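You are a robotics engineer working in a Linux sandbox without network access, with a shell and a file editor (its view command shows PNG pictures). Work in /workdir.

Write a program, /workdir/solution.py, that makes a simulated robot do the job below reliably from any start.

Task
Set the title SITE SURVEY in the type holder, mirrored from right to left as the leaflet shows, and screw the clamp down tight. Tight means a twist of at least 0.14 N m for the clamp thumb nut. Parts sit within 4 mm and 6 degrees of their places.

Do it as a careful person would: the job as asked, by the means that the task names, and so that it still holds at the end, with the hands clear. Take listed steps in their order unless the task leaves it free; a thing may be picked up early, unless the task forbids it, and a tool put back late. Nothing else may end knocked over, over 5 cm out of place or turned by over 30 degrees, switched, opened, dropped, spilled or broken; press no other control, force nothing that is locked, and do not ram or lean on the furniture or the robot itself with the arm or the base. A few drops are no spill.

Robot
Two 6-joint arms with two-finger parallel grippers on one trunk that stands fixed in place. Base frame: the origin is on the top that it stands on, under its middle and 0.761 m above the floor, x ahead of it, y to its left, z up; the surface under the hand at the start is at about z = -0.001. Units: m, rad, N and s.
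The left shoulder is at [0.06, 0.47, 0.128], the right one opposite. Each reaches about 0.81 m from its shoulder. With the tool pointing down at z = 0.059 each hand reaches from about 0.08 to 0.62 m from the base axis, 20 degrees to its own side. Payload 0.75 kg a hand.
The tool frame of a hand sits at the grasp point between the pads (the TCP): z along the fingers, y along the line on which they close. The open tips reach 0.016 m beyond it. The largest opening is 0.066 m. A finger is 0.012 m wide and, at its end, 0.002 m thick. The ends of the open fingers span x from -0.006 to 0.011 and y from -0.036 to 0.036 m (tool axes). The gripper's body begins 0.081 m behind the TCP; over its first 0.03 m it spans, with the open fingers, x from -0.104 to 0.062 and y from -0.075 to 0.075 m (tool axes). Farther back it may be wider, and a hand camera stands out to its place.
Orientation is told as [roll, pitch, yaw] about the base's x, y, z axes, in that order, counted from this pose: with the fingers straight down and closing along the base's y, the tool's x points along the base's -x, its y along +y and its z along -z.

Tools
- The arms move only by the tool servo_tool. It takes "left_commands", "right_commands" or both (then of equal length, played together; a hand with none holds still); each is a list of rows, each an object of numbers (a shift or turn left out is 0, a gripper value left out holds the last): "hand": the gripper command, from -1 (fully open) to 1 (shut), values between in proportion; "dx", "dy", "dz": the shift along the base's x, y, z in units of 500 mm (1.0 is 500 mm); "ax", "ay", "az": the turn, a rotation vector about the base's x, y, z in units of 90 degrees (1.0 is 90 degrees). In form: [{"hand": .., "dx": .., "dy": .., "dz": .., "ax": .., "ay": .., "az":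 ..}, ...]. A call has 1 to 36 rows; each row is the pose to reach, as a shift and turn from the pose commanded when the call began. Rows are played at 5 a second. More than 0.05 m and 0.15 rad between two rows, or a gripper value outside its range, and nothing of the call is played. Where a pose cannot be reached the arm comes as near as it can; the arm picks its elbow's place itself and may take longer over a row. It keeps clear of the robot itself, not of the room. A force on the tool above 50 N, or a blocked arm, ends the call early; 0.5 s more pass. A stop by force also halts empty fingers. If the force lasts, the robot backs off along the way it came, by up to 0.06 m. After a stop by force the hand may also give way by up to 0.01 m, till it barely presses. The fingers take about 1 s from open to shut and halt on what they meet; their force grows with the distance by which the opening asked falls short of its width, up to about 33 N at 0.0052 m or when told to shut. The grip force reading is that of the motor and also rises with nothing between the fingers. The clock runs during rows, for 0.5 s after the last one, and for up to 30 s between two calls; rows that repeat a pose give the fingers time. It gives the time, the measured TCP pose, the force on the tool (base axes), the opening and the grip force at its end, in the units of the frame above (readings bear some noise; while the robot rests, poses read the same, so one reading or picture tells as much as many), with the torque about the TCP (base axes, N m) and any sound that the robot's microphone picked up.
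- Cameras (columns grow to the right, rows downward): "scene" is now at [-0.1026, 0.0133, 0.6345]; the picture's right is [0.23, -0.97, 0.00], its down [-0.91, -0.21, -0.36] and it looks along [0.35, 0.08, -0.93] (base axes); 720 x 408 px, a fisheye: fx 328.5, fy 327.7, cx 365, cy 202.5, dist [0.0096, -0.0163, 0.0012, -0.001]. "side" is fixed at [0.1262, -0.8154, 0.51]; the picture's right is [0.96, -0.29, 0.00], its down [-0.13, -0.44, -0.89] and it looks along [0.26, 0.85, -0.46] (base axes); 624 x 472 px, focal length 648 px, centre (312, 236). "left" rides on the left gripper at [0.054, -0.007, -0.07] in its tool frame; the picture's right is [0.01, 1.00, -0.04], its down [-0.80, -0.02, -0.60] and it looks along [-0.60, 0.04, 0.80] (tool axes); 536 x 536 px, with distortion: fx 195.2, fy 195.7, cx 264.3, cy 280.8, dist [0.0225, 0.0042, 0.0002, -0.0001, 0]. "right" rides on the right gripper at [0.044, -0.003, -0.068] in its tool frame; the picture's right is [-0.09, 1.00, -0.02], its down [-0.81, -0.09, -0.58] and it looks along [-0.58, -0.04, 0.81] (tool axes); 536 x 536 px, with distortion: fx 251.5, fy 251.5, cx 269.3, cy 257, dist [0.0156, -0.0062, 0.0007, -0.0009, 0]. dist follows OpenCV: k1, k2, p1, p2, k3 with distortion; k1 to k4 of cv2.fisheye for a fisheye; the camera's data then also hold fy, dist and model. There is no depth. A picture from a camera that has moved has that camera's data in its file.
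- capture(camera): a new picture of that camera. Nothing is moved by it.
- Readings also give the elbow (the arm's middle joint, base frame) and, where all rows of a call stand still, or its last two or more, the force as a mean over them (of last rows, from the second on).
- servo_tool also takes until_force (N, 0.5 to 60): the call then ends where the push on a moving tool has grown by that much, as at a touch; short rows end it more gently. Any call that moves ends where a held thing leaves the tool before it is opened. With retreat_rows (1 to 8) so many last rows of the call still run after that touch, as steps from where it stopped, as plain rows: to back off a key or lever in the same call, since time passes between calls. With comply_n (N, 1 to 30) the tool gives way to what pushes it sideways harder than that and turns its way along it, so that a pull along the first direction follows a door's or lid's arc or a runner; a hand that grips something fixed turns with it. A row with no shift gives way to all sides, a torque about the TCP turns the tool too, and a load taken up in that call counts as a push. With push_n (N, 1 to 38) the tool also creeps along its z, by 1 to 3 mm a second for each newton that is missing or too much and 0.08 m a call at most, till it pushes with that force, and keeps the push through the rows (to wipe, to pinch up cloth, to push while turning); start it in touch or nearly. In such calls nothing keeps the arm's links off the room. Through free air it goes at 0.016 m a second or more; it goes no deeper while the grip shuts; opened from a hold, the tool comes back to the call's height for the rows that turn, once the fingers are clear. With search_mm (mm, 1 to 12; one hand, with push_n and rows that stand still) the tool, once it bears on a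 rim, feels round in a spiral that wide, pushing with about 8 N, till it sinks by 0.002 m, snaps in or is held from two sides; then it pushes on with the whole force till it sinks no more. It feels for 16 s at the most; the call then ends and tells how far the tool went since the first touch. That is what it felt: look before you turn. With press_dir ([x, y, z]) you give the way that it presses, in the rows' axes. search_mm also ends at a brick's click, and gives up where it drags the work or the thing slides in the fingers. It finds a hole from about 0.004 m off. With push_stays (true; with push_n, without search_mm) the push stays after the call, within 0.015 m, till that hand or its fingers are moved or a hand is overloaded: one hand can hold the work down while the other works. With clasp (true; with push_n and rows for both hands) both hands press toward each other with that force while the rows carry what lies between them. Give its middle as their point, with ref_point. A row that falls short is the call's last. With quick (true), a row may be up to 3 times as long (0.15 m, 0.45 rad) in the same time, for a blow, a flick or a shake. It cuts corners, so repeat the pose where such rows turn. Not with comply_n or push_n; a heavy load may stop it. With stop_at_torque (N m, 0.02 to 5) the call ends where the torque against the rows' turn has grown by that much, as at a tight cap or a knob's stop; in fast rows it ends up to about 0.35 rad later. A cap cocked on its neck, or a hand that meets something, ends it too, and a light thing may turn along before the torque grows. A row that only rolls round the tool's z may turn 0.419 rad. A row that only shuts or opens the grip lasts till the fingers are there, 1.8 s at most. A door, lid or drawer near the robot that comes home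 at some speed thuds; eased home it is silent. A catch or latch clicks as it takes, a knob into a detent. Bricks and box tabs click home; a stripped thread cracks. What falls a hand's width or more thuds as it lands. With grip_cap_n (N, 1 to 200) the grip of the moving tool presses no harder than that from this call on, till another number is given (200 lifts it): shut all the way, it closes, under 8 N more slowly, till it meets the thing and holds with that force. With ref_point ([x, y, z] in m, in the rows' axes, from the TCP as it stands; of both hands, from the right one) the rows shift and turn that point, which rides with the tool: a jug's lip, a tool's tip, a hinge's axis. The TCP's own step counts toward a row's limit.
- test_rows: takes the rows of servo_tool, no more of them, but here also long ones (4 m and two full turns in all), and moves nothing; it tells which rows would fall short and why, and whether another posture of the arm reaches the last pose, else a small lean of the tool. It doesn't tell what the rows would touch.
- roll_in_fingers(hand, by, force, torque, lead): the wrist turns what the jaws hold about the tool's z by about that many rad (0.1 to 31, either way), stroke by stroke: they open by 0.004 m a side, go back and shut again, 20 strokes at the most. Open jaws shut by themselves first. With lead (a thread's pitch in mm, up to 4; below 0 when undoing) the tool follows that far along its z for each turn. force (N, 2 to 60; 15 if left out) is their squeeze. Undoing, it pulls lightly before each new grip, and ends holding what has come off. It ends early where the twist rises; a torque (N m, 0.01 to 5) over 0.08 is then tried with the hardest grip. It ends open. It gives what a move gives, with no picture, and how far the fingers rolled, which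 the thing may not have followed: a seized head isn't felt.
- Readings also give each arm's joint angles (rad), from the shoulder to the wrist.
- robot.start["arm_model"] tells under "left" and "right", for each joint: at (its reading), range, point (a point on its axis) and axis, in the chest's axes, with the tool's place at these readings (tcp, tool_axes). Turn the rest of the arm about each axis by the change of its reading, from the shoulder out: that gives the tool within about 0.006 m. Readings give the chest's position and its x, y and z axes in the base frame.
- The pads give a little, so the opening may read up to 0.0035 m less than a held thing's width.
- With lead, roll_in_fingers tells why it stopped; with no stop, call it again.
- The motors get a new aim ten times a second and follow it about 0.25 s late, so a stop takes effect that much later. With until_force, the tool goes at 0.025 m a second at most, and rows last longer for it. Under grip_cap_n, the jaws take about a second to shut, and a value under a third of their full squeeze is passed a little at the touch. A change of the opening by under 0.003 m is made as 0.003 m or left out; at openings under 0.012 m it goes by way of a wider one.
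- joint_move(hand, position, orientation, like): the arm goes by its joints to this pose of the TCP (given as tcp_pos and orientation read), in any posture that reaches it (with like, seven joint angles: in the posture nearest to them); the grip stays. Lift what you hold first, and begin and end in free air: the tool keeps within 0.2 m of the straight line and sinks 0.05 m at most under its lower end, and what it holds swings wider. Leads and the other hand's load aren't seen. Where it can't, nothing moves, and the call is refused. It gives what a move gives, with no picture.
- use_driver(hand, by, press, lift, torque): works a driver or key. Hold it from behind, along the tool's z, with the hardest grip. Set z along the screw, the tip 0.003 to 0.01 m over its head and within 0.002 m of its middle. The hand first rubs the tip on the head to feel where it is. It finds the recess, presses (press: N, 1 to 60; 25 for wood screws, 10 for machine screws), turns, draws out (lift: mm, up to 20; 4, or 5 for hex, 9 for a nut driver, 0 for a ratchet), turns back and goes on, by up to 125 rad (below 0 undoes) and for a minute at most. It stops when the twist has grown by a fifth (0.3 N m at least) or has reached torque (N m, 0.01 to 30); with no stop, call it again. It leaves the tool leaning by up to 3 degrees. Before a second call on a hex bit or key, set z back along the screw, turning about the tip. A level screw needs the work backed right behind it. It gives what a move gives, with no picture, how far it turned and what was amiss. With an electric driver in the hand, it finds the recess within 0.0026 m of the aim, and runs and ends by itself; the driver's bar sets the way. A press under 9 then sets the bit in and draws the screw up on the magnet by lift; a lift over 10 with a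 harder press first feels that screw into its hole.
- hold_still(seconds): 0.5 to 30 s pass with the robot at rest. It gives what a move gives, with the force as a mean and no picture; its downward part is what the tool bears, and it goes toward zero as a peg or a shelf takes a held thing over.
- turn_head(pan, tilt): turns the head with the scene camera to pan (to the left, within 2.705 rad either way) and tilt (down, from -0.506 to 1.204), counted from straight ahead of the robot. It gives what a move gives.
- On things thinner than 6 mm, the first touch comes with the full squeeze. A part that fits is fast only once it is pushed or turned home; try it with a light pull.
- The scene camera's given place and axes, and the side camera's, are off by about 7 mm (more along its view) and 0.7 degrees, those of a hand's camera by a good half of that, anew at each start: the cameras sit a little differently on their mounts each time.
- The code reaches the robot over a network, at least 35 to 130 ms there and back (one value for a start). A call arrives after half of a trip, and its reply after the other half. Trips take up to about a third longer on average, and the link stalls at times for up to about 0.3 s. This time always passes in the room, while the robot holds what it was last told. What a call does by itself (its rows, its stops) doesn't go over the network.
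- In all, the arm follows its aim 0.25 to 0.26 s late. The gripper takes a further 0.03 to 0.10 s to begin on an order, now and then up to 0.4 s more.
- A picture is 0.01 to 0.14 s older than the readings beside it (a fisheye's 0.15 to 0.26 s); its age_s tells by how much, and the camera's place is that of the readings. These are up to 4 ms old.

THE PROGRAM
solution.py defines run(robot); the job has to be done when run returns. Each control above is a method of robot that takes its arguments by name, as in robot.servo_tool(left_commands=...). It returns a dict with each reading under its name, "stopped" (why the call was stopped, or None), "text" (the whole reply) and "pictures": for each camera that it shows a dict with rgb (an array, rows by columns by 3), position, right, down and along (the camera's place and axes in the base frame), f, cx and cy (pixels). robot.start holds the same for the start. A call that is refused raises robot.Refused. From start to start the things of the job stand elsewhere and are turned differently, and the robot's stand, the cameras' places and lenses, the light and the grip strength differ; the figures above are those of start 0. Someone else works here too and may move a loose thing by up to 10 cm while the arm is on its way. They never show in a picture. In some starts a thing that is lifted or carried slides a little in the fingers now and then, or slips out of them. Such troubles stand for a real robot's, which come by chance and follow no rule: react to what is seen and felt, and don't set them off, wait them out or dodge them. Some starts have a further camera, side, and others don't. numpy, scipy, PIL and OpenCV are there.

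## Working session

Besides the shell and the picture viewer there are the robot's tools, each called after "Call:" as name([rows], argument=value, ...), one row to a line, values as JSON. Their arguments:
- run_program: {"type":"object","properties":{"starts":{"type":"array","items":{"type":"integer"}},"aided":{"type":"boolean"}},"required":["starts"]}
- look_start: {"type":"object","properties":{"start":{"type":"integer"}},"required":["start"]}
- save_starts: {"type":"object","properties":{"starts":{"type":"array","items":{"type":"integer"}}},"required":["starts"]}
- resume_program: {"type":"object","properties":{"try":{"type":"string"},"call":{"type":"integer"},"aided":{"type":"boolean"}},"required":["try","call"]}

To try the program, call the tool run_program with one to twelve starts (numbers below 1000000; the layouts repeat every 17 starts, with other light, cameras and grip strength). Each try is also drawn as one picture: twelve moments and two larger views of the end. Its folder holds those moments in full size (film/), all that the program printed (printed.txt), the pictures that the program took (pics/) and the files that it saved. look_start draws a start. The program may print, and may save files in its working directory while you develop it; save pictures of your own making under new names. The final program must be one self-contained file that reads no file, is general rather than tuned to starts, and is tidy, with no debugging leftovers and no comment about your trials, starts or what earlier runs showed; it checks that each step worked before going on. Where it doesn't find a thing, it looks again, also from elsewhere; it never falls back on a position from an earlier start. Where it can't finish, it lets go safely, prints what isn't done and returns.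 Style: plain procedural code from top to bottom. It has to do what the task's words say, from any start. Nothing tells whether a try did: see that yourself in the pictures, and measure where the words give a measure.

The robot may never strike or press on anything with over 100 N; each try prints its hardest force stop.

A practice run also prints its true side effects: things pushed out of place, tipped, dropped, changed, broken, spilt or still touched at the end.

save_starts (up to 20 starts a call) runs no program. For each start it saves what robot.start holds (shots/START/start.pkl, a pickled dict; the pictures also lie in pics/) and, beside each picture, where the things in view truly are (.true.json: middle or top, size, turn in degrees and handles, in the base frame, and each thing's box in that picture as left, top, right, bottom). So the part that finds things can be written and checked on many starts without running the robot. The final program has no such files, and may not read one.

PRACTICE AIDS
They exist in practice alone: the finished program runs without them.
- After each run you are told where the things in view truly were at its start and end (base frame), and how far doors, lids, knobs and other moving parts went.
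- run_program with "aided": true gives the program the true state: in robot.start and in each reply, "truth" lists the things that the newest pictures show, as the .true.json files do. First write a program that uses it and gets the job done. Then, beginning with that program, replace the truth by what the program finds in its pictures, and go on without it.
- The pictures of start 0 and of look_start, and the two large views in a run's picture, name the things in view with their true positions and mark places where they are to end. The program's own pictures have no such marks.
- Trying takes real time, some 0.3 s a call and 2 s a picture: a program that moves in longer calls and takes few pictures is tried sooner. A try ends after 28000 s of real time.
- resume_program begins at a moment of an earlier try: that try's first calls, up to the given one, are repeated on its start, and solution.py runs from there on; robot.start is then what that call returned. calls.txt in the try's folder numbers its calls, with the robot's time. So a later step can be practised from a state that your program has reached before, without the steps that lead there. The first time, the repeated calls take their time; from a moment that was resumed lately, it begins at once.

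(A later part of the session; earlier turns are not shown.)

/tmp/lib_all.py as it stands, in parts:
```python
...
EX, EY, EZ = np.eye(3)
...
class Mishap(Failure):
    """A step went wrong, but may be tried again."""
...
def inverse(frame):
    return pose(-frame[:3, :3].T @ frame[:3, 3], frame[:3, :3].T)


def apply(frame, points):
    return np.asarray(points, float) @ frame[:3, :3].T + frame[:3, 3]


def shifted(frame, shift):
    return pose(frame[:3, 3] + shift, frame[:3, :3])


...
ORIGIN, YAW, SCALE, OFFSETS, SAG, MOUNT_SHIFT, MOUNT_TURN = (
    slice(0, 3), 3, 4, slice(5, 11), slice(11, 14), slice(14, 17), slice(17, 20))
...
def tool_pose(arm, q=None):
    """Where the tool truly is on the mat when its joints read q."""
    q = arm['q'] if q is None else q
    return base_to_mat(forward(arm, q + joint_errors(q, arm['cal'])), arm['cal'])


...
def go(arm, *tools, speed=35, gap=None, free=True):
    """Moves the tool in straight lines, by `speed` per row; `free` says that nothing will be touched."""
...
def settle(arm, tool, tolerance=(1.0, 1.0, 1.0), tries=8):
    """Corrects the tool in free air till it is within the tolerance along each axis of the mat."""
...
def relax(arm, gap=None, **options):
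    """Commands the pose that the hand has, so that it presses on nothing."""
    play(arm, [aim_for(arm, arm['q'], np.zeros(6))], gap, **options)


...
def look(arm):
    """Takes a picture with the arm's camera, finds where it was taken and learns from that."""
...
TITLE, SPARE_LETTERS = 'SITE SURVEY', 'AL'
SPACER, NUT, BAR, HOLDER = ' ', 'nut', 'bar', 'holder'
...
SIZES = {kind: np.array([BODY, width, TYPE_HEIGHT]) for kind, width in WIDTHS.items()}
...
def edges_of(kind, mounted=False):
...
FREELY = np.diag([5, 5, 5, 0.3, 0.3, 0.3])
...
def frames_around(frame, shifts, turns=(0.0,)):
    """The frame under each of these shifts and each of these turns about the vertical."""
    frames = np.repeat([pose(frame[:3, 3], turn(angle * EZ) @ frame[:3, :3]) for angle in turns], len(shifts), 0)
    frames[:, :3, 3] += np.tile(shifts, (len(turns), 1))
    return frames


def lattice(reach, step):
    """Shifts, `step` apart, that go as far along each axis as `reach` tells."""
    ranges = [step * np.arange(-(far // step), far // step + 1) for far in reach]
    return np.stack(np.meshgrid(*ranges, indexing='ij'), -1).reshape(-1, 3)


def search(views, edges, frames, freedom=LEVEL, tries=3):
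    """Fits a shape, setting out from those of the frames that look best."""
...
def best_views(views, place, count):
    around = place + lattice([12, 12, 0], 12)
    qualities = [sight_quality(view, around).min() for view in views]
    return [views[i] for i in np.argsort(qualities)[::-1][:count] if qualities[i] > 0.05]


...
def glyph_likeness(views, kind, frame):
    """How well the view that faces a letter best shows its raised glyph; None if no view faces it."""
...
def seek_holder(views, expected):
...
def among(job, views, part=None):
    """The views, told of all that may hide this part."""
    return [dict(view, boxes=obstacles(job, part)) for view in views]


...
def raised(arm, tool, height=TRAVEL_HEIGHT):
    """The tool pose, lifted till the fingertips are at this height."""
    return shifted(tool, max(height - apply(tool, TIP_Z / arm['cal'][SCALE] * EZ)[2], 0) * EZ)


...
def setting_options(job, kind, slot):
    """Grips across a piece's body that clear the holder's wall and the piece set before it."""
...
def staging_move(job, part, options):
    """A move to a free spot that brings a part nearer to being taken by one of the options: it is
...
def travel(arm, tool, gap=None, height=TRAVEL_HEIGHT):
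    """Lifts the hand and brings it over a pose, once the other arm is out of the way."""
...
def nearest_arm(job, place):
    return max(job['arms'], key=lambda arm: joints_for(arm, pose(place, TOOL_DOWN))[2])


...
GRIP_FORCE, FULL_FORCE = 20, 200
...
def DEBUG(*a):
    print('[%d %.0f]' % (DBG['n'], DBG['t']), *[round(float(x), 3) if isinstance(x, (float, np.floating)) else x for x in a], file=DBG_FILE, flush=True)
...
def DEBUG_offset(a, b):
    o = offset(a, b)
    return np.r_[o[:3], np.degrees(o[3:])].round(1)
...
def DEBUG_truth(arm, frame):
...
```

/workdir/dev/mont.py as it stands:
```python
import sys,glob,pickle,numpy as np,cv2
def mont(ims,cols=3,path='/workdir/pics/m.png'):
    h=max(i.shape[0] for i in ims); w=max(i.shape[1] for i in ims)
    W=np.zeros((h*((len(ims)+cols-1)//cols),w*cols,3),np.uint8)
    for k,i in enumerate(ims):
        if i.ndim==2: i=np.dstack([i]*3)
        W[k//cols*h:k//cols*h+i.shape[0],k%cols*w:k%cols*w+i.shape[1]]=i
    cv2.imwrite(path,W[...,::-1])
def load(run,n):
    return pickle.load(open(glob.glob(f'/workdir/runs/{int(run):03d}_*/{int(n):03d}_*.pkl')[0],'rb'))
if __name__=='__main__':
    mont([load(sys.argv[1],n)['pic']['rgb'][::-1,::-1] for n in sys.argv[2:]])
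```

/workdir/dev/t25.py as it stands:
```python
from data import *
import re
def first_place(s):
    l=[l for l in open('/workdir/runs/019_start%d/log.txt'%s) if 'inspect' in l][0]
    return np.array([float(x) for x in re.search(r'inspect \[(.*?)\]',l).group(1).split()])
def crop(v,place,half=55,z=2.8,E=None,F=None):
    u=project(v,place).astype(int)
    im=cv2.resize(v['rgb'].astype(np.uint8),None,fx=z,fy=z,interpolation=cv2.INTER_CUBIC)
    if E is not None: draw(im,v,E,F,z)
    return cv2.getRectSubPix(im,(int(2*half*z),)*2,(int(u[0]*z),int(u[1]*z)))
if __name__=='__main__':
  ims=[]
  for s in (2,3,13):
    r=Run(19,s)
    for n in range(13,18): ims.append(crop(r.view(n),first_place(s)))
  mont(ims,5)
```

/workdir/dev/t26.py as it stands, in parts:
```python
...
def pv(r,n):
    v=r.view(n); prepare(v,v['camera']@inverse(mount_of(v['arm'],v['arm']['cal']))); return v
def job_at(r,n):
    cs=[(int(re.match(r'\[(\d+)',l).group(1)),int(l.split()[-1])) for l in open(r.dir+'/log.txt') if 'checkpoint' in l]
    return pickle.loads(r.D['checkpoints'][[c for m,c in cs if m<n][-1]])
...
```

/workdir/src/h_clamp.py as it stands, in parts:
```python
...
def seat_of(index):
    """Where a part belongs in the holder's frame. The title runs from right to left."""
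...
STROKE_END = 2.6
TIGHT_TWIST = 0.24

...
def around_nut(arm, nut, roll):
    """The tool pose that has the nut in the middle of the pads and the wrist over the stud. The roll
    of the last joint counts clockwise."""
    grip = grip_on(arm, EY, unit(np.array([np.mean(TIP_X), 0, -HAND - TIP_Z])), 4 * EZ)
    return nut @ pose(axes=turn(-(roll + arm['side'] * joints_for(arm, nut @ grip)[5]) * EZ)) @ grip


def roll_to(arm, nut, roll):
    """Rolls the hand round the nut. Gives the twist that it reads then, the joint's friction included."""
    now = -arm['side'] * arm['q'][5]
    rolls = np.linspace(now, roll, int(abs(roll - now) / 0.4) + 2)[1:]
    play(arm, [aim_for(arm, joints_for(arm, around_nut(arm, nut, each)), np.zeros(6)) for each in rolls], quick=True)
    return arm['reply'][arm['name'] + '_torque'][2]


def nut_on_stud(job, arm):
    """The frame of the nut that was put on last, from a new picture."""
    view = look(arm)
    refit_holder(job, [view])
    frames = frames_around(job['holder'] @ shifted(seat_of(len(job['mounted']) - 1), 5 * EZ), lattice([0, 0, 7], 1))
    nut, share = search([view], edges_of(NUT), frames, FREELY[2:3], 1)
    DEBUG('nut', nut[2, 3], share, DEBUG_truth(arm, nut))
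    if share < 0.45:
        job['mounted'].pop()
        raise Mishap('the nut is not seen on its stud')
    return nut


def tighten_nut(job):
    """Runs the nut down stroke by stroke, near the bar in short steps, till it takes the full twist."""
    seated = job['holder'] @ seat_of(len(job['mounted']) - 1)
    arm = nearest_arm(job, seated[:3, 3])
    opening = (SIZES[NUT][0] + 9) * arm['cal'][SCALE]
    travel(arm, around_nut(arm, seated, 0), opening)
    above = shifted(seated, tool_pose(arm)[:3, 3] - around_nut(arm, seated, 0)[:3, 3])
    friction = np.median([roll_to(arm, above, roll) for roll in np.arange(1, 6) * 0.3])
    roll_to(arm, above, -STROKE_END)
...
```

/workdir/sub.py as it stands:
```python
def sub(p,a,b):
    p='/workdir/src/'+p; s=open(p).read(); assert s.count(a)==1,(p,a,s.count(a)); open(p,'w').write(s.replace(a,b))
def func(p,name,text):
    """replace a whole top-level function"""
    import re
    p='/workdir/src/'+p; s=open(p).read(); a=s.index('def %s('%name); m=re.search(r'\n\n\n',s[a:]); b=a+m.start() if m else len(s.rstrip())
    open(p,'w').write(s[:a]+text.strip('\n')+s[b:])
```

```bash
cd /workdir && cat src/g_handle.py
```

```text
# ---------------------------------------------------------------- looking around

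def travel(arm, tool, gap=None, height=TRAVEL_HEIGHT):
    """Lifts the hand and brings it over a pose, once the other arm is out of the way."""
    park(arm['other'])
    arm['busy'] = True
    now = tool_pose(arm)
    way = [raised(arm, now, height)] * int(raised(arm, now, height)[2, 3] > now[2, 3] + 5)
    go(arm, *way, raised(arm, tool, height), gap=gap)


def park(arm):
    if arm['busy']:
        go(arm, raised(arm, tool_pose(arm), 90), tool_pose(arm, arm['parked']), speed=45)
        arm['busy'] = False


def survey(arm, shift):
    """Pictures of this arm's half of the mat; they also calibrate the arm."""
    views = []
    for x, y in ((-50, 320), (80, 320), (115, 190), (75, 55), (10, 190), (-50, 60), (-160, 40), (-105, 180),
                 (-170, 190), (-160, 310)):
        travel(arm, pose(np.array([x, y * arm['side'], 150]) + shift, TOOL_DOWN), FULL_GAP)
        views.append(look(arm))
    anchor_grid(arm, views)
    if not sum(find_fingertips(arm, view) for view in views[:4]):
        raise Mishap('the %s camera does not show its fingertips' % arm['name'])
    for view in views:
        prepare(view, view['camera'] @ inverse(mount_of(arm, arm['cal'])))
        DEBUG_view(arm, dict(view, survey=True))
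    DEBUG('cal', arm['cal'][:5], np.degrees(arm['cal'][5:14]), arm['cal'][14:17])
    return views


def look_from(arm, place, yaw):
    """A close, slanting view of a place; at no yaw the camera is on the robot's side of it."""
    axes = turn(yaw * EZ) @ TOOL_DOWN
    travel(arm, pose(place + 25 * axes[:, 0], axes), FULL_GAP, max(place[2] + 30, 45))
    return look(arm)


def nearest_arm(job, place):
    return max(job['arms'], key=lambda arm: joints_for(arm, pose(place, TOOL_DOWN))[2])


def inspect(job, place):
    """Looks at a place from all sides, and lists a missing part that lies there."""
    arm = nearest_arm(job, place)
    straight = joints_for(arm, pose(place, TOOL_DOWN))[5]
    views = among(job, [look_from(arm, place, arm['side'] * (roll - straight)) for roll in (2.4, 1.2, 0, -1.2, -2.4)])
    floors = (0, FLOOR, FLOOR, LIP_TOP, WALL_TOP, FLOOR + TYPE_HEIGHT) if over_holder(job, place) else (0, -MAT_THICKNESS)
    part, trust = upright_part(views, place), 0.0
    if part is None or over_holder(job, place):
        fits = [(*tumbled_part(views, place, kind, floors), kind) for kind in missing(job, list(TITLE + SPARE_LETTERS))]
        frame, trust, kind = max(fits, key=lambda found: found[1], default=(None, 0.0, None))
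        part = {'kind': kind, 'frame': frame} if trust > 0.6 else None
    DEBUG('inspect', place, trust, part and (part['kind'], DEBUG_offset(np.eye(4), part['frame']), DEBUG_truth(arm, part['frame'])))
    if part and min(distance_to(*box, part['frame'][:3, 3]) for box in obstacles(job)) > 2:
        job['parts'].append(part)
    else:
        job['clutter'].append(place)


def look_around(job):
    """Finds the holder and the upright parts anew, each time from somewhat other places. Gives the
    places where others may lie: first where they were seen last, and those searched before at the end."""
    shift = min(job['surveys'], 1) * turn(2.4 * job['surveys'] * EZ) @ [15, 0, -15]
    job['surveys'] += 1
    views, earlier = [], job['parts']
    for arm in sorted(job['arms'], key=lambda arm: not arm['busy']):
        views += survey(arm, shift)
    job['parts'] = []
    strays = [place for place in take_stock(job, views)
              if joints_for(nearest_arm(job, place), pose(place, TOOL_DOWN))[2] < JOINT_HIGH[2] - 0.05]
    strays.sort(key=lambda place: any(np.linalg.norm(place - other) < 12 for other in job['clutter']))
    lost = [part['frame'][:3, 3] for part in earlier if part['kind'] in missing(job)]
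    return [np.r_[place[:2], FLOOR + 10] for place in lost if over_holder(job, place)] + strays


def refit_holder(job, views):
    """The holder has a little play between its stops."""
    frame, share = fit(among(job, views), edges_of(HOLDER), job['holder'], LEVEL / [5, 5, 1, 1, 1, 30], (2, 1, 0.6))
    DEBUG('refit', share, DEBUG_offset(np.eye(4), frame))
    if share > 0.4:
        job['holder'] = frame


# ---------------------------------------------------------------- handling

GRIP_FORCE, FULL_FORCE = 20, 200


def relocate(job, arm, part, reach, turns=(0, -0.08, 0.08)):
    """Looks at a part from close by and corrects its frame."""
    views = among(job, [look(arm)], part)
    frames = frames_around(part['frame'], lattice([reach, reach, 0], 1), turns)
    frame, share = search(views, edges_of(part['kind']), frames, LEVEL, 2)
    DEBUG('relocate', repr(part['kind']), share, DEBUG_offset(part['frame'], frame))
    if share < (0.3 if over_holder(job, frame[:3, 3]) else 0.5):
        raise Mishap('the part %r is no longer where it was' % part['kind'])
    if share > 0.5:
        part['frame'] = frame


def in_fingers(tool, shift, pitch):
    """How a held part may move: it slides between the pads and pivots about the line they close on."""
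    axes = tool[:3, :3].T
    return np.block([[axes * [[shift / 2], [0.3], [shift]], 0 * axes], [0 * axes, axes * [[0.01], [pitch], [0.01]]]])


def pick_up(job, move):
    """Grips a part, anew if the hand sinks or rises while the fingers close, and notes how it sits in them."""
    arm, part, scale = move['arm'], move['part'], move['arm']['cal'][SCALE]
    force, tolerance = (FULL_FORCE, 1.0) if part['kind'] == BAR else (GRIP_FORCE, 1.7)
    DEBUG('MOVE', repr(part['kind']), arm['name'], 'cost', move['cost'], 'lean', np.degrees([lean_of(part['frame'] @ move['grip']), lean_of(move['goal'] @ move['grip'])]), 'j3', np.array([joints_for(arm, f @ move['grip'])[2] for f in (part['frame'], move['goal'])]), 'opening', move['opening'], part['frame'][:3, 3], 'to', move['goal'][:3, 3])
    travel(arm, part['frame'] @ move['grip'], move['opening'] * scale)
    relocate(job, arm, part, 4)
    go(arm, shifted(part['frame'] @ move['grip'], 1.5 * EZ), speed=20)
    for attempt in range(5):
        if attempt:
            relax(arm, move['opening'] * scale)
        relocate(job, arm, part, 2)
        settle(arm, part['frame'] @ move['grip'], (0.9, 0.9, 0.6 * tolerance))
        relax(arm, 0, grip_cap_n=force)
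        DEBUG('gripped', arm['gap'] / scale, move['width'], arm['reply'][arm['name'] + '_grasp_force'], DEBUG_offset(part['frame'] @ move['grip'], tool_pose(arm)))
        if abs(offset(tool_pose(arm), part['frame'] @ move['grip'])[2]) < tolerance + 0.1 * attempt:
            break
    if not -4.5 < arm['gap'] / scale - move['width'] < 1.5:
        raise Mishap('the fingers did not close on the part %r' % part['kind'])
    view = look(arm)
    frames = frames_around(part['frame'], lattice([2, 2, 0], 1))
    frame, share = search(among(job, [view], part), edges_of(part['kind']), frames, FREELY * [0.3, 0.3, 0.03, 0.03, 0.03, 0.1], 2)
    DEBUG('seat', share, DEBUG_offset(inverse(move['grip']), inverse(view['tool']) @ frame), 'moved', DEBUG_offset(part['frame'], frame))
    if share < 0.3:
        raise Mishap('the part %r is not seen between the fingers' % part['kind'])
    arm['held'] = {'part': part, 'seat': inverse(view['tool']) @ frame, 'gap': arm['gap'], 'share': share, 'origin': frame}


def check_hold(job, arm):
    """Looks how the part sits in the fingers now. Gives the view."""
    held, part = arm['held'], arm['held']['part']
    view, = among(job, [look(arm)], part)
    tool = view['tool']
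    part['frame'] = tool @ held['seat']
    if arm['gap'] < held['gap'] - 5:
        raise Mishap('the part %r slipped out of the fingers' % part['kind'])
    frame, share = fit([view], edges_of(part['kind']), part['frame'], in_fingers(tool, 0.5, 0.015), (1.5, 1, 0.6))
    if share < 0.8 * held['share']:
        frames = np.array([tool @ pose(shift + TIP_Z * EZ, turn(pitch * EY)) @ pose(-TIP_Z * EZ) @ held['seat']
                           for shift in lattice([8, 0, 8], 1) for pitch in np.radians(np.arange(-24, 25, 4))])
        slid = search([view], edges_of(part['kind']), frames, in_fingers(tool, 3, 0.1), 5)
        DEBUG('slid?', share, slid[1], DEBUG_offset(held['seat'], inverse(tool) @ slid[0]))
        if slid[1] > max(share + 0.12, 0.55):
            frame, share = slid
    DEBUG('hold', share, DEBUG_offset(held['seat'], inverse(view['tool']) @ frame), 'at', DEBUG_offset(np.eye(4), frame), 'gap', arm['gap'], DEBUG_truth(arm, frame))
    if share < 0.3:
        raise Mishap('the part %r has shifted in the fingers' % part['kind'])
    part['frame'], held['seat'] = frame, inverse(tool) @ frame
    return view


def carrying(arm, frame):
    """The tool pose that brings the held part to this frame."""
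    return frame @ inverse(arm['held']['seat'])


def held_frame(arm):
    return tool_pose(arm) @ arm['held']['seat']


def let_go(arm, wider):
    play(arm, [arm['aim']], gap=arm['gap'] + wider)
    arm['held'] = None
    go(arm, raised(arm, tool_pose(arm)), speed=15)


def put_down(job, arm, goal):
    part = arm['held']['part']
    travel(arm, carrying(arm, goal))
    check_hold(job, arm)
    go(arm, carrying(arm, shifted(goal, 8 * EZ)), speed=20)
    check_hold(job, arm)
    go(arm, carrying(arm, shifted(goal, -1 * EZ)), speed=4, free=False)
    for _ in range(3):
        DEBUG('down', DEBUG_offset(goal, held_frame(arm)))
        if held_frame(arm)[2, 3] > goal[2, 3] + 0.6:
            nudge(arm, carrying(arm, shifted(goal, -1 * EZ)), free=False)
    part['frame'] = pose(np.r_[held_frame(arm)[:2, 3], goal[2, 3]], goal[:3, :3])
    let_go(arm, 10)
    relocate(job, arm, part, 4, (0, np.pi) if tilt_of(goal) < 0.1 else (0,))


def fetch(job, options):
    """Picks up the next part by one of these options, after standing it up or bringing it into reach."""
    kind = ORDER[len(job['mounted'])]
    parts = [part for part in job['parts'] if part['kind'] == kind]
    parts = [part for part in parts if over_holder(job, part['frame'][:3, 3])] or parts
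    if not parts:
        raise Mishap('the part %r was not found' % kind)
    for _ in range(6):
        moves = [move for move in (best_move(job, part, options) for part in parts) if move]
        if moves:
            move = min(moves, key=lambda move: move['cost'])
            pick_up(job, move)
            return move['arm'], move['goal']
        move = staging_move(job, min(parts, key=lambda part: tilt_of(part['frame'])), options)
        pick_up(job, move)
        put_down(job, move['arm'], move['goal'])
    raise Mishap('the part %r could not be brought into reach' % kind)
```

```bash
cd /workdir && cp -r src old/src_v4 && python3 - <<'E'
from sub import *
func('h_clamp.py','nut_on_stud','''
def nut_on_stud(job, arm):
    """The frame of the nut that was put on last, from a new picture."""
    frames = frames_around(job['holder'] @ shifted(seat_of(len(job['mounted']) - 1), 5 * EZ), lattice([1, 1, 7], 1))
    nut, share = search([look(arm)], edges_of(NUT), frames, FREELY[:3] * [0.1, 0.1, 1, 0, 0, 0], 2)
    DEBUG('nut', nut[2, 3], share, DEBUG_offset(job['holder'] @ seat_of(len(job['mounted']) - 1), nut)[:2], DEBUG_truth(arm, nut))
    if share < 0.45:
        job['mounted'].pop()
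        raise Mishap('the nut is not seen on its stud')
    return nut
''')
E
W=170 ./lg 23 15 'nut\|MISHAP\|twist\|stroke\|grip\b' | tail -60
```

```text
[143 665] twist 0.7 0.0 19.9
[143 666] twist 1.0 0.03 19.9
[143 667] twist 1.3 0.01 19.9
[143 668] twist 1.6 0.0 19.9
[143 669] twist 1.9 0.06 19.9
[143 669] twist 2.2 0.05 19.9
[143 670] twist 2.5 0.05 19.9
[144 675] nut 28.752 0.848 TRUE clamp thumb nut [1.1 0.9 -0.3] yaw 259 tilt 0
[144 678] grip [2.7 0.4 21.4] 20.2 0.1
[144 678] twist -2.3 0.05 20.2
[144 679] twist -2.0 0.08 20.2
[144 680] twist -1.7 0.04 20.2
[144 681] twist -1.4 0.01 20.2
[144 682] twist -1.1 0.02 20.2
[144 682] twist -0.8 0.0 20.2
[144 683] twist -0.5 -0.03 20.2
[144 684] twist -0.2 -0.02 20.2
[144 685] twist 0.1 0.02 20.2
[144 686] twist 0.4 0.0 20.2
[144 687] twist 0.7 0.0 20.2
[144 688] twist 1.0 -0.02 20.2
[144 688] twist 1.3 0.04 20.2
[144 689] twist 1.6 0.04 20.2
[144 690] twist 1.9 0.1 20.2
[144 691] twist 2.0 0.1 20.2
[144 692] twist 2.1 0.07 20.2
[144 692] twist 2.4 0.09 20.2
[145 696] nut 27.843 0.865 TRUE clamp thumb nut [1.4 0.9 0.6] yaw -26 tilt 0
[145 699] grip [3.3 0.3 21.1] 19.3 0.1
[145 700] twist -2.3 0.32 19.3
[146 702] nut 27.848 0.942 TRUE clamp thumb nut [1 0.9 -0.4] yaw -40 tilt 0
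[146 702] MOVE 'nut' right cost 0.439 lean [0 0.] j3 [2.05 1.05] opening 38.0 [-38.01 -315.16 10.] to [-19.24 -51.5 39.]
[147 714] relocate 'nut' 0.928 [0 0.1 0 0 0 -4.7]
[148 716] relocate 'nut' 0.872 [-0.1 0 0 0 0 -1.5]
[150 726] hold 0.894 [0 0 0 0 0 -0.] at [-19.1 -51 48.2 0.4 0.1 179.4] gap 19.9 TRUE clamp thumb nut [-0.1 1.3 -0.5] yaw 194 tilt 0
[151 727] hold 0.917 [0 0 0 0 0 -0.] at [-20.3 -51.9 43.4 0.1 0 179.3] gap 19.9 TRUE clamp thumb nut [-0.2 0.3 0.2] yaw 194 tilt 0
[152 733] hold 0.944 [0 0 0 0 -0.1 -0.] at [-19.3 -51.5 34.7 0.5 0.8 179.5] gap 19.9 TRUE clamp thumb nut [0 0.7 -0.3] yaw 195 tilt 0
[154 744] SET 'nut' 0.972 [0.1 0.2 7.1 -0.1 0 -0.] False TRUE clamp thumb nut [-0.1 0.8 -0.1] yaw 117 tilt 0
[155 755] nut 34.382 0.244 TRUE clamp thumb nut [-0.4 2 0.1] yaw 117 tilt 0
[155 755] MISHAP the nut is not seen on its stud
[175 808] strays 26 0.60(-110,-34) 0.51(94,-166) 0.51(-110,36) 0.39(-174,-334) 0.38(-40,8) 0.37(-38,-26) 0.30(44,18) 0.29(-242,-376) missing ['nut']
[177 823] SET 'nut' 0.97 [0.1 0.1 7.2 0 0 -0.] False TRUE clamp thumb nut [0 0.8 -0.1] yaw 117 tilt 0
[178 833] nut 34.267 0.27 TRUE clamp thumb nut [-0.3 1.8 0.2] yaw 117 tilt 0
[178 833] MISHAP the nut is not seen on its stud
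[198 887] strays 34 0.64(-110,-34) 0.56(-110,36) 0.53(94,-166) 0.49(-240,-374) 0.45(-38,-24) 0.43(-40,6) 0.38(-174,-300) 0.32(-150,404) missing ['nut']
[200 902] SET 'nut' 0.97 [0.1 0.1 7.2 -0.1 0 -0.] False TRUE clamp thumb nut [0 0.8 -0.1] yaw 117 tilt 0
[201 912] nut 34.256 0.246 TRUE clamp thumb nut [-0.4 2 0.2] yaw 117 tilt 0
[201 912] MISHAP the nut is not seen on its stud
[221 966] strays 28 0.62(-110,-34) 0.55(92,-166) 0.54(-110,36) 0.40(-260,368) 0.39(-174,-328) 0.34(-40,28) 0.29(-174,30) 0.28(18,94) missing ['nut']
[223 981] SET 'nut' 0.97 [0.1 0.2 7.1 -0.1 0 -0.] False TRUE clamp thumb nut [-0.1 0.7 -0.1] yaw 117 tilt 0
[224 991] nut 34.258 0.28 TRUE clamp thumb nut [-0.4 1.8 0.2] yaw 117 tilt 0
[224 991] MISHAP the nut is not seen on its stud
[244 1045] strays 32 0.62(-110,-34) 0.57(-238,-376) 0.52(-110,36) 0.52(94,-166) 0.39(-40,2) 0.32(-150,404) 0.23(-176,-202) 0.18(0,-94) missing ['nut']
[246 1060] SET 'nut' 0.97 [0.1 0.1 7.2 -0.1 0 -0.] False TRUE clamp thumb nut [0 0.7 -0.1] yaw 117 tilt 0
[247 1070] nut 34.347 0.267 TRUE clamp thumb nut [-0.4 1.7 0.1] yaw 117 tilt 0
[247 1070] MISHAP the nut is not seen on its stud
[267 1124] strays 27 0.63(-110,-34) 0.57(-110,36) 0.54(94,-166) 0.40(-26,90) 0.39(-174,-306) 0.32(-26,-90) 0.27(-40,-2) 0.26(22,92) missing ['nut']
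[269 1138] SET 'nut' 0.968 [0.1 0.1 7.2 0 0 -0.] False TRUE clamp thumb nut [0 0.7 -0.1] yaw 117 tilt 0
[270 1148] nut 34.381 0.269 TRUE clamp thumb nut [-0.4 1.7 0.1] yaw 117 tilt 0
[270 1148] MISHAP the nut is not seen on its stud
```

```bash
cd /workdir && python3 - <<'E'
from sub import *
sub('h_clamp.py','TIGHT_TWIST = 0.24','TIGHT_TWIST = 0.26')
func('h_clamp.py','tighten_nut','''
def twist_nut(arm, nut, friction):
    """One stroke in short steps, which ends when the nut holds. Gives the twist on the nut at its end."""
    roll, twist, resisted = -STROKE_END, 0, 0
    while roll < STROKE_END - 0.2 and twist < TIGHT_TWIST and resisted < 6:
        roll += 0.1 if twist > 0.08 else 0.3
        twist = roll_to(arm, nut, roll) - friction
        resisted += twist > 0.08
        DEBUG(' twist', roll, twist, arm['gap'])
    return twist


def tighten_nut(job):
    """Runs the nut down stroke by stroke, near the bar in short steps, till it takes the full twist."""
    seat = seat_of(len(job['mounted']) - 1)
    seated = job['holder'] @ seat
    arm = nearest_arm(job, seated[:3, 3])
    opening = (SIZES[NUT][0] + 9) * arm['cal'][SCALE]
    travel(arm, around_nut(arm, seated, 0), opening)
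    above = shifted(seated, tool_pose(arm)[:3, 3] - around_nut(arm, seated, 0)[:3, 3])
    friction = np.median([roll_to(arm, above, roll) for roll in np.arange(1, 6) * 0.3])
    roll_to(arm, above, -STROKE_END)
    go(arm, shifted(around_nut(arm, nut_on_stud(job, arm), -STROKE_END), 2 * EZ), speed=10)
    for _ in range(16):
        nut, twist = nut_on_stud(job, arm), 0
        height = nut[2, 3] - seated[2, 3]
        settle(arm, around_nut(arm, nut, -STROKE_END), (1.2, 1.2, 1.2))
        relax(arm, 0, grip_cap_n=GRIP_FORCE if height > 2.6 else FULL_FORCE)
        DEBUG(' grip', apply(inverse(tool_pose(arm)), nut[:3, 3]).round(1), arm['gap'], friction)
        if arm['gap'] < SIZES[NUT][0] * arm['cal'][SCALE] - 4.5:
            raise Mishap('the fingers did not close on the nut')
        if height > 2.6:
            roll_to(arm, shifted(nut, -(2.5 if height > 6 else 1) * EZ), STROKE_END)
            DEBUG(' stroke', arm['reply'][arm['name'] + '_torque'][2])
        else:
            twist = twist_nut(arm, nut, friction)
        relax(arm, opening)
        if twist >= TIGHT_TWIST:
            go(arm, raised(arm, tool_pose(arm)), speed=15)
            job['mounted'][-1] = seat
            job['tight'] += 1
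            return
        roll_to(arm, nut, -STROKE_END)
    raise Mishap('the nut did not come tight')
''')
E
W=200 ./lg 23 14 | grep -a -n 'MISHAP\|inspect\|MOVE\|checkpoint\|SET\|slid' | tail -50
```

```text
80:[55 238] SET ' ' 0.729 [-0.1 0.2 0 0 0 -0.] False TRUE word spacer [0.4 1.2 1.2] yaw 0 tilt 0
81:[55 238] checkpoint 164
82:[55 238] MOVE 'S' left cost 0.705 lean [8 8.] j3 [0.75 1.32] opening 37.0 [-77.99 -136.01 11.6] to [11.02 -11.42 21.]
95:[62 270] SET 'S' 0.826 [0 0.2 0.1 0 0 -0.] 0.888 TRUE s [0 0.9 1.] yaw 0 tilt 0
96:[62 270] checkpoint 189
97:[62 270] MOVE 'U' left cost 0.332 lean [0 0.] j3 [1.54 1.25] opening 37.0 [89.62 167.12 11.6] to [10.92 4.67 21.]
103:[65 282] MISHAP the left arm was stopped: stopped in row 6 (left hand): the held thing left the tool; the commanded pose is now the measured one
104:[65 282] checkpoint 197
109:[85 335] checkpoint 242
110:[85 335] MOVE 'U' left cost 0.333 lean [0 0.] j3 [1.54 1.25] opening 37.0 [89.44 163.89 11.6] to [10.97 4.54 21.]
123:[92 381] SET 'U' 0.812 [0 0.1 0.1 0 0 -0.] 0.885 TRUE u [-0.5 1 1.] yaw 0 tilt 0
124:[92 381] checkpoint 265
125:[92 381] MOVE 'R' left cost 0.31 lean [0 0.] j3 [1.61 1.32] opening 37.0 [-198.65 -22.97 5.6] to [10.92 21.19 21.]
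131:[95 394] MISHAP the left arm was stopped: stopped in row 8 (left hand): the held thing left the tool; the commanded pose is now the measured one
132:[95 394] checkpoint 274
138:[117 463] SET 'R' 0.254 [0 0.2 0 0 0 0.] 0.021 TRUE u [-0.5 -15.9 1.1] yaw 0 tilt 0
140:[122 481] inspect [-192 -2 6.] 0.888 ('R', array([-190 , -1.4, 2.5, 34.3, 108.8, 105.3]), 'TRUE r [-0.9 -3.9 -0.4] yaw -38 tilt 90')
141:[122 481] checkpoint 334
142:[122 481] MOVE 'R' left cost 3.425 lean [46.73 45.] j3 [2.07 1.29] opening 32.0 [-190.01 -1.38 2.55] to [-140 -110 11.6]
153:[128 504] MOVE 'R' left cost 0.42 lean [0 0.] j3 [1.04 1.32] opening 37.0 [-139.52 -109.57 11.6] to [10.92 21.22 21.]
166:[135 546] SET 'R' 0.818 [-0.1 0 0.1 0 -0.1 -0.] 0.908 TRUE r [-1.1 1.3 1.] yaw 0 tilt 0
167:[135 546] checkpoint 380
168:[135 546] MOVE 'V' left cost 0.899 lean [12 12.] j3 [0.81 1.55] opening 37.0 [-13.95 -130.08 11.6] to [10.93 38.45 21.]
176:[139 562] MISHAP the left arm was stopped: stopped in row 14 (left hand): the held thing left the tool; the commanded pose is now the measured one
177:[139 562] checkpoint 395
183:[161 631] SET 'V' 0.244 [0 7.1 0 0 0 0.] 0.167 TRUE v [-2 3.3 0.1] yaw 90 tilt 90
185:[166 649] inspect [7.69 45.34 19.4] 0.975 ('V', array([10.8, 48.4, 20.3, -89.9, 7.3, 6.5]), 'TRUE v [-1.9 0.5 0.8] yaw 90 tilt 90')
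186:[166 649] checkpoint 455
187:[166 649] MISHAP no grip was found for the part 'V'
188:[166 649] checkpoint 455
194:[188 727] SET 'V' 0.256 [0.1 7.1 0 0 0 0.] 0.128 TRUE v [-2.1 3.2 0.1] yaw 90 tilt 90
196:[193 744] inspect [10.78 48.4 19.4] 0.978 ('V', array([10.8, 48.3, 20.3, -90.1, 6.7, 6.6]), 'TRUE v [-1.9 0.5 0.8] yaw 90 tilt 90')
197:[193 744] checkpoint 515
198:[193 744] MISHAP no grip was found for the part 'V'
199:[193 744] checkpoint 515
205:[215 822] SET 'V' 0.25 [0.1 10.4 0 0 0 0.] 0.169 TRUE v [-2.1 0 0.1] yaw 90 tilt 90
207:[220 839] inspect [10.83 48.35 19.4] 0.978 ('V', array([10.8, 48.3, 20.3, -90.2, 7 , 6.4]), 'TRUE v [-1.9 0.6 0.8] yaw 90 tilt 90')
208:[220 839] checkpoint 575
209:[220 839] MISHAP no grip was found for the part 'V'
210:[220 839] checkpoint 575
216:[242 917] SET 'V' 0.244 [0 10.3 0 0 0 0.] 0.179 TRUE v [-2 0.1 0.1] yaw 90 tilt 90
218:[247 934] inspect [10.82 48.29 19.4] 0.991 ('V', array([10.8, 48.3, 20.3, -90.3, 7.3, 6.2]), 'TRUE v [-1.9 0.6 0.8] yaw 90 tilt 90')
219:[247 934] checkpoint 635
220:[247 934] MISHAP no grip was found for the part 'V'
221:[247 934] checkpoint 635
227:[269 1011] SET 'V' 0.249 [0 10.3 0 0 0 0.] 0.166 TRUE v [-2 0.1 0.1] yaw 90 tilt 90
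229:[274 1028] inspect [10.79 48.29 19.4] 0.978 ('V', array([10.8, 48.4, 20.3, -89.9, 7 , 6.4]), 'TRUE v [-1.9 0.5 0.8] yaw 90 tilt 90')
230:[274 1028] checkpoint 695
231:[274 1028] MISHAP no grip was found for the part 'V'
232:[274 1028] checkpoint 695
```

```bash
cd /workdir && cat dev/t32.py dev/dbg.py | head -120; ls runs | tail -30; ls runs/023_start14
```

```text
from t26 import *
def draw2(im,v,E,F,z,col=(255,0,0)):
    p,u,nn,ok=seen_edges(v,E,F); ok&=unhidden(v,p)
    for a,o in zip(u,ok):
        if o: cv2.circle(im,tuple(np.round((a+0.5)*z-0.5).astype(int).tolist()),1,col,-1)
def crop2(v,F,E,half=80,z=2.4):
    u=project(v,F[:3,3]).astype(int)
    im=cv2.resize(v['rgb'].astype(np.uint8),None,fx=z,fy=z,interpolation=cv2.INTER_CUBIC)
    draw2(im,v,E,F,z)
    return cv2.getRectSubPix(im,(int(2*half*z),)*2,(int(u[0]*z),int(u[1]*z)))
if __name__=='__main__':
  r=Run(22,13); ims=[]
  for n in (29,30,31,60,61,57):
    job=job_at(r,n if n!=57 else 60); part=[p for p in job['parts'] if p['kind']=='I'][0]
    v=among(job,[pv(r,n)],part)[0]
    ims.append(crop2(v,part['frame'],edges_of('I')))
  mont(ims,3)
import sys,glob,pickle,numpy as np,cv2,time
from mont import mont
src=''.join(open(f).read() for f in sorted(glob.glob('/workdir/src/[a-m]_*.py')))+open('/workdir/src/debug.py').read()
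open('/tmp/lib_all.py','w').write(src)
exec(compile(src,'/tmp/lib_all.py','exec'))
class Run:
    def __init__(s,run,start):
        s.dir=glob.glob(f'/workdir/runs/{int(run):03d}_start{start}')[0]
        s.D=pickle.load(open(s.dir+'/dbg.pkl','rb'))
        s.files=[f for f in sorted(glob.glob(s.dir+'/pics/*.png'),key=lambda f:int(f.split('/')[-1].split('_')[0])) if ('left' in f or 'right' in f) and '/000_' not in f]
        s.views={v['n']:v for v in s.D.get('views',[])}
        s.n0=min(s.views) if s.views else 1
    def rgb(s,n): return np.ascontiguousarray(cv2.imread(s.files[n-s.n0])[...,::-1])
    def view(s,n):
        v=dict(s.views[n]); v['rgb']=s.rgb(n).astype(np.float32); v['mat']=blueness(v['rgb'])>v['arm'].get('mat_blueness',0.2); return v
if __name__=='__main__':
    r=Run(sys.argv[1],sys.argv[2]); z=float(sys.argv[3])
    ims=[cv2.resize(r.rgb(int(n)),None,fx=z,fy=z,interpolation=cv2.INTER_AREA) for n in sys.argv[4:]]
    for i,n in zip(ims,sys.argv[4:]): cv2.putText(i,n,(5,20),0,0.6,(255,0,0),2)
    mont(ims,max(1,int(3/z)))
DBG_FILE=sys.stdout
013_start0
014_start0
015_start0
016_start0
017_start0
018_start0
019_start0
019_start1
019_start13
019_start2
019_start3
019_start4
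020_start2
021_start2
022_start0
022_start13
022_start2
022_start22
022_start23
022_start24
022_start25
022_start3
023_start10
023_start11
023_start12
023_start13
023_start14
023_start15
023_start16
023_start9
calls.txt
dbg.pkl
film
film.png
log.txt
pics
printed.txt
solution.py
```

```bash
cd /workdir/dev && python3 dbg.py 23 14 0.9 162 163 164 165 166 139
```

```text
(no output)
```

View /workdir/pics/m.png

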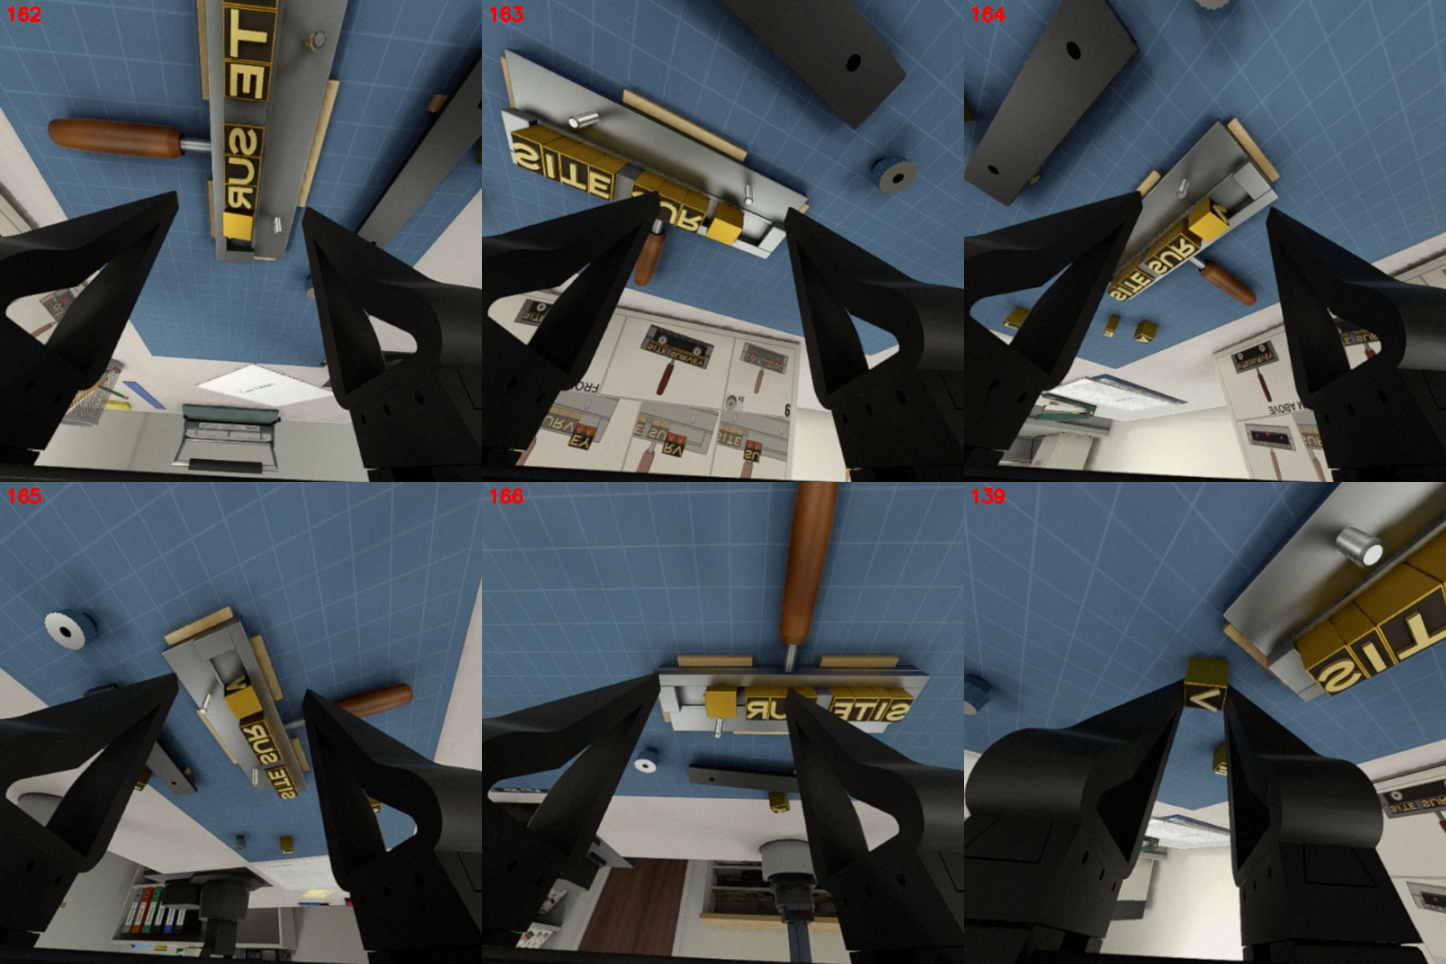

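```bash
cd /workdir/dev && cat t26.py | head -40; cat > t50.py <<'E'
from t32 import *
r=Run(23,14)
job=pickle.loads(r.D['checkpoints'][455])
part=[p for p in job['parts'] if p['kind']=='V'][0]
opts=setting_options(job,'V',job['holder']@seat_of(8))
t=time.time()
try: m=staging_move(job,part,opts); print({k:v for k,v in m.items() if k not in('arm','part')}, m['arm']['name'], part['frame']@m['grip'])
except Mishap as e: print(e)
print(time.time()-t)
E
python3 t50.py; nproc
```

```text
from t25 import *
def pv(r,n):
    v=r.view(n); prepare(v,v['camera']@inverse(mount_of(v['arm'],v['arm']['cal']))); return v
def job_at(r,n):
    cs=[(int(re.match(r'\[(\d+)',l).group(1)),int(l.split()[-1])) for l in open(r.dir+'/log.txt') if 'checkpoint' in l]
    return pickle.loads(r.D['checkpoints'][[c for m,c in cs if m<n][-1]])
def tru(r,n,F):
    DBG['truth']=r.D['truths'][n]; DBG.pop('board',None)
    for m in r.D['truths']:
        for t in r.D['truths'][m]:
            if t['name']=='type job board' and (m<=n or 'board' not in DBG): DBG['board']=t['centre']
    return DEBUG_truth(r.views[n]['arm'],F)
if __name__=='__main__':
  ims=[]
  for s in (0,1,2,3,4):
    r=Run(19,s)
    for l in open(r.dir+'/log.txt'):
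        if ' SET ' not in l: continue
        n=int(re.match(r'\[(\d+)',l).group(1)); job=job_at(r,n); kind=ORDER[len(job['mounted'])]
        if kind!=' ' and s not in (0,1): continue
        boxes=obstacles(dict(job,parts=[]))[3:]
        V=[dict(pv(r,m),boxes=boxes) for m in (n-1,n)]
        job['holder'],hs=fit([dict(v,boxes=boxes+[(job['holder']@next_seat(job),SIZES[kind])]) for v in V], edges_of(HOLDER), job['holder'], LEVEL / [5, 5, 1, 1, 1, 30], (2, 1, 0.6))
        slot=job['holder']@next_seat(job)
        F,sh=search(V,edges_of(kind),frames_around(slot, lattice([3, 3, 2], 1)),FREELY * [1, 1, 0.3, 0.2, 0.2, 1])
        G,sg=search(V,edges_of(kind),frames_around(slot, lattice([0, 5, 0], 0.5)),np.diag([0.15,5,0.15,0.005,0.005,0.005]),2)
        print(s,n,repr(kind),'%.2f | %.2f'%(hs,sh),DEBUG_offset(slot,F),'%.2f'%sg,DEBUG_offset(slot,G),tru(r,n,slot))
        if kind==' ': ims+=[crop(v,slot[:3,3],45,3.2,edges_of(kind)[unhidden(v,apply(G,edges_of(kind)[:,:3]))],G) for v in V]
  mont(ims,5)
no grip was found for the part 'V'
4.4000444412231445
2
```

```bash
cd /workdir/dev && cat > t51.py <<'E'
from t32 import *
for run,s,n0 in ((23,14,140),(23,15,156),(23,9,None),(23,11,None),(23,12,None)):
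    r=Run(run,s)
    ns=[int(re.match(r'\[(\d+)',l).group(1)) for l in open(r.dir+'/log.txt') if '] stock' in l]
    for n in ns[1:3]:
        job=job_at(r,n)
        V=[pv(r,m) for m in range(n-19,n+1)]
        out=[]
        for k,seat in zip(TITLE,job['mounted']):
            F=job['holder']@seat
            if k!=' ': out.append('%s %s'%(k,np.round([glyph_likeness([v],k,F) for v in best_views(V,F[:3,3],3)],2)))
        print(s,n,' '.join(out))
E
python3 t51.py
```

```text
14 85 S [0.85 0.9  0.75] I [0.89 0.7  0.88] T [0.91 0.94 0.84] E [0.79 0.89 0.89] S [0.94 0.86 0.91]
14 115 S [0.89 0.73 0.78] I [0.91 0.8  0.55] T [0.91 0.89 0.76] E [0.8  0.91 0.75] S [0.93 0.84 0.87] U [0.95 0.93 0.9 ]
15 125 S [0.92 0.9  0.91] I [0.96 0.85 0.67] T [0.95 0.93 0.91] E [0.94 0.91 0.86] S [0.91 0.95 0.82] U [0.96 0.93 0.8 ] R [0.89 0.92 0.71] V [0.95 0.85 0.96] E [0.96 0.85 0.83] Y [0.95 0.85 0.94]
15 175 S [0.82 0.84 0.85] I [0.32 0.9  0.41] T [0.58 0.9  0.66] E [0.64 0.8  0.76] S [0.8  0.67 0.7 ] U [0.77 0.55 0.8 ] R [0.77 0.68 0.88] V [0.56 0.42 0.7 ] E [0.27 0.43 0.56] Y [-0.09  0.42 -0.04]
9 131 S [0.94 0.88 0.85] I [0.95 0.85 0.85] T [0.94 0.92 0.9 ] E [0.92 0.94 0.81] S [0.92 0.93 0.84] U [0.89 0.95 0.9 ] R [0.88 0.9  0.9 ] V [0.95 0.85 0.93] E [0.94 0.82 0.81] Y [0.94 0.92 0.82]
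9 153 S [0.93 0.87 0.87] I [0.93 0.89 0.64] T [0.9  0.92 0.76] E [0.93 0.88 0.76] S [0.92 0.86 0.75] U [0.94 0.94 0.86] R [0.86 0.91 0.77] V [0.93 0.95 0.88] E [0.89 0.86 0.93] Y [0.91 0.93 0.93]
11 90 S [0.94 0.83 0.89] I [0.95 0.89 0.86] T [0.94 0.92 0.86] E [0.95 0.9  0.82] S [0.91 0.93 0.79] U [0.89 0.95 0.87]
12 101 S [0.96 0.82 0.86] I [0.96 0.64 0.87] T [0.98 0.92 0.81] E [0.94 0.8  0.75] S [0.95 0.86 0.82] U [0.93 0.91 0.79]
```

```bash
cd /workdir/dev && cat > t52.py <<'E'
from t32 import *
r=Run(23,15); n=175
job=job_at(r,178)
V=[pv(r,m) for m in range(n-19,n+1)]
job['holder']=seek_holder(among(job,V),job['holder'])
for k,seat in zip(TITLE,job['mounted']):
    F=job['holder']@seat
    if k!=' ': print(k,np.round([glyph_likeness([v],k,F) for v in best_views(V,F[:3,3],3)],2),end=' ')
E
python3 t52.py
```

```text
[0 0] holder 0.782 [-0.1  0.5  0.   0.   0.  -0.2]
S [0.87 0.74 0.86] I [0.94 0.84 0.87] T [0.93 0.93 0.93] E [0.88 0.88 0.89] S [0.93 0.89 0.78] U [0.95 0.91 0.94] R [0.86 0.89 0.91] V [0.95 0.85 0.95] E [0.46 0.54 0.81] Y [0.23 0.78 0.34] 
```

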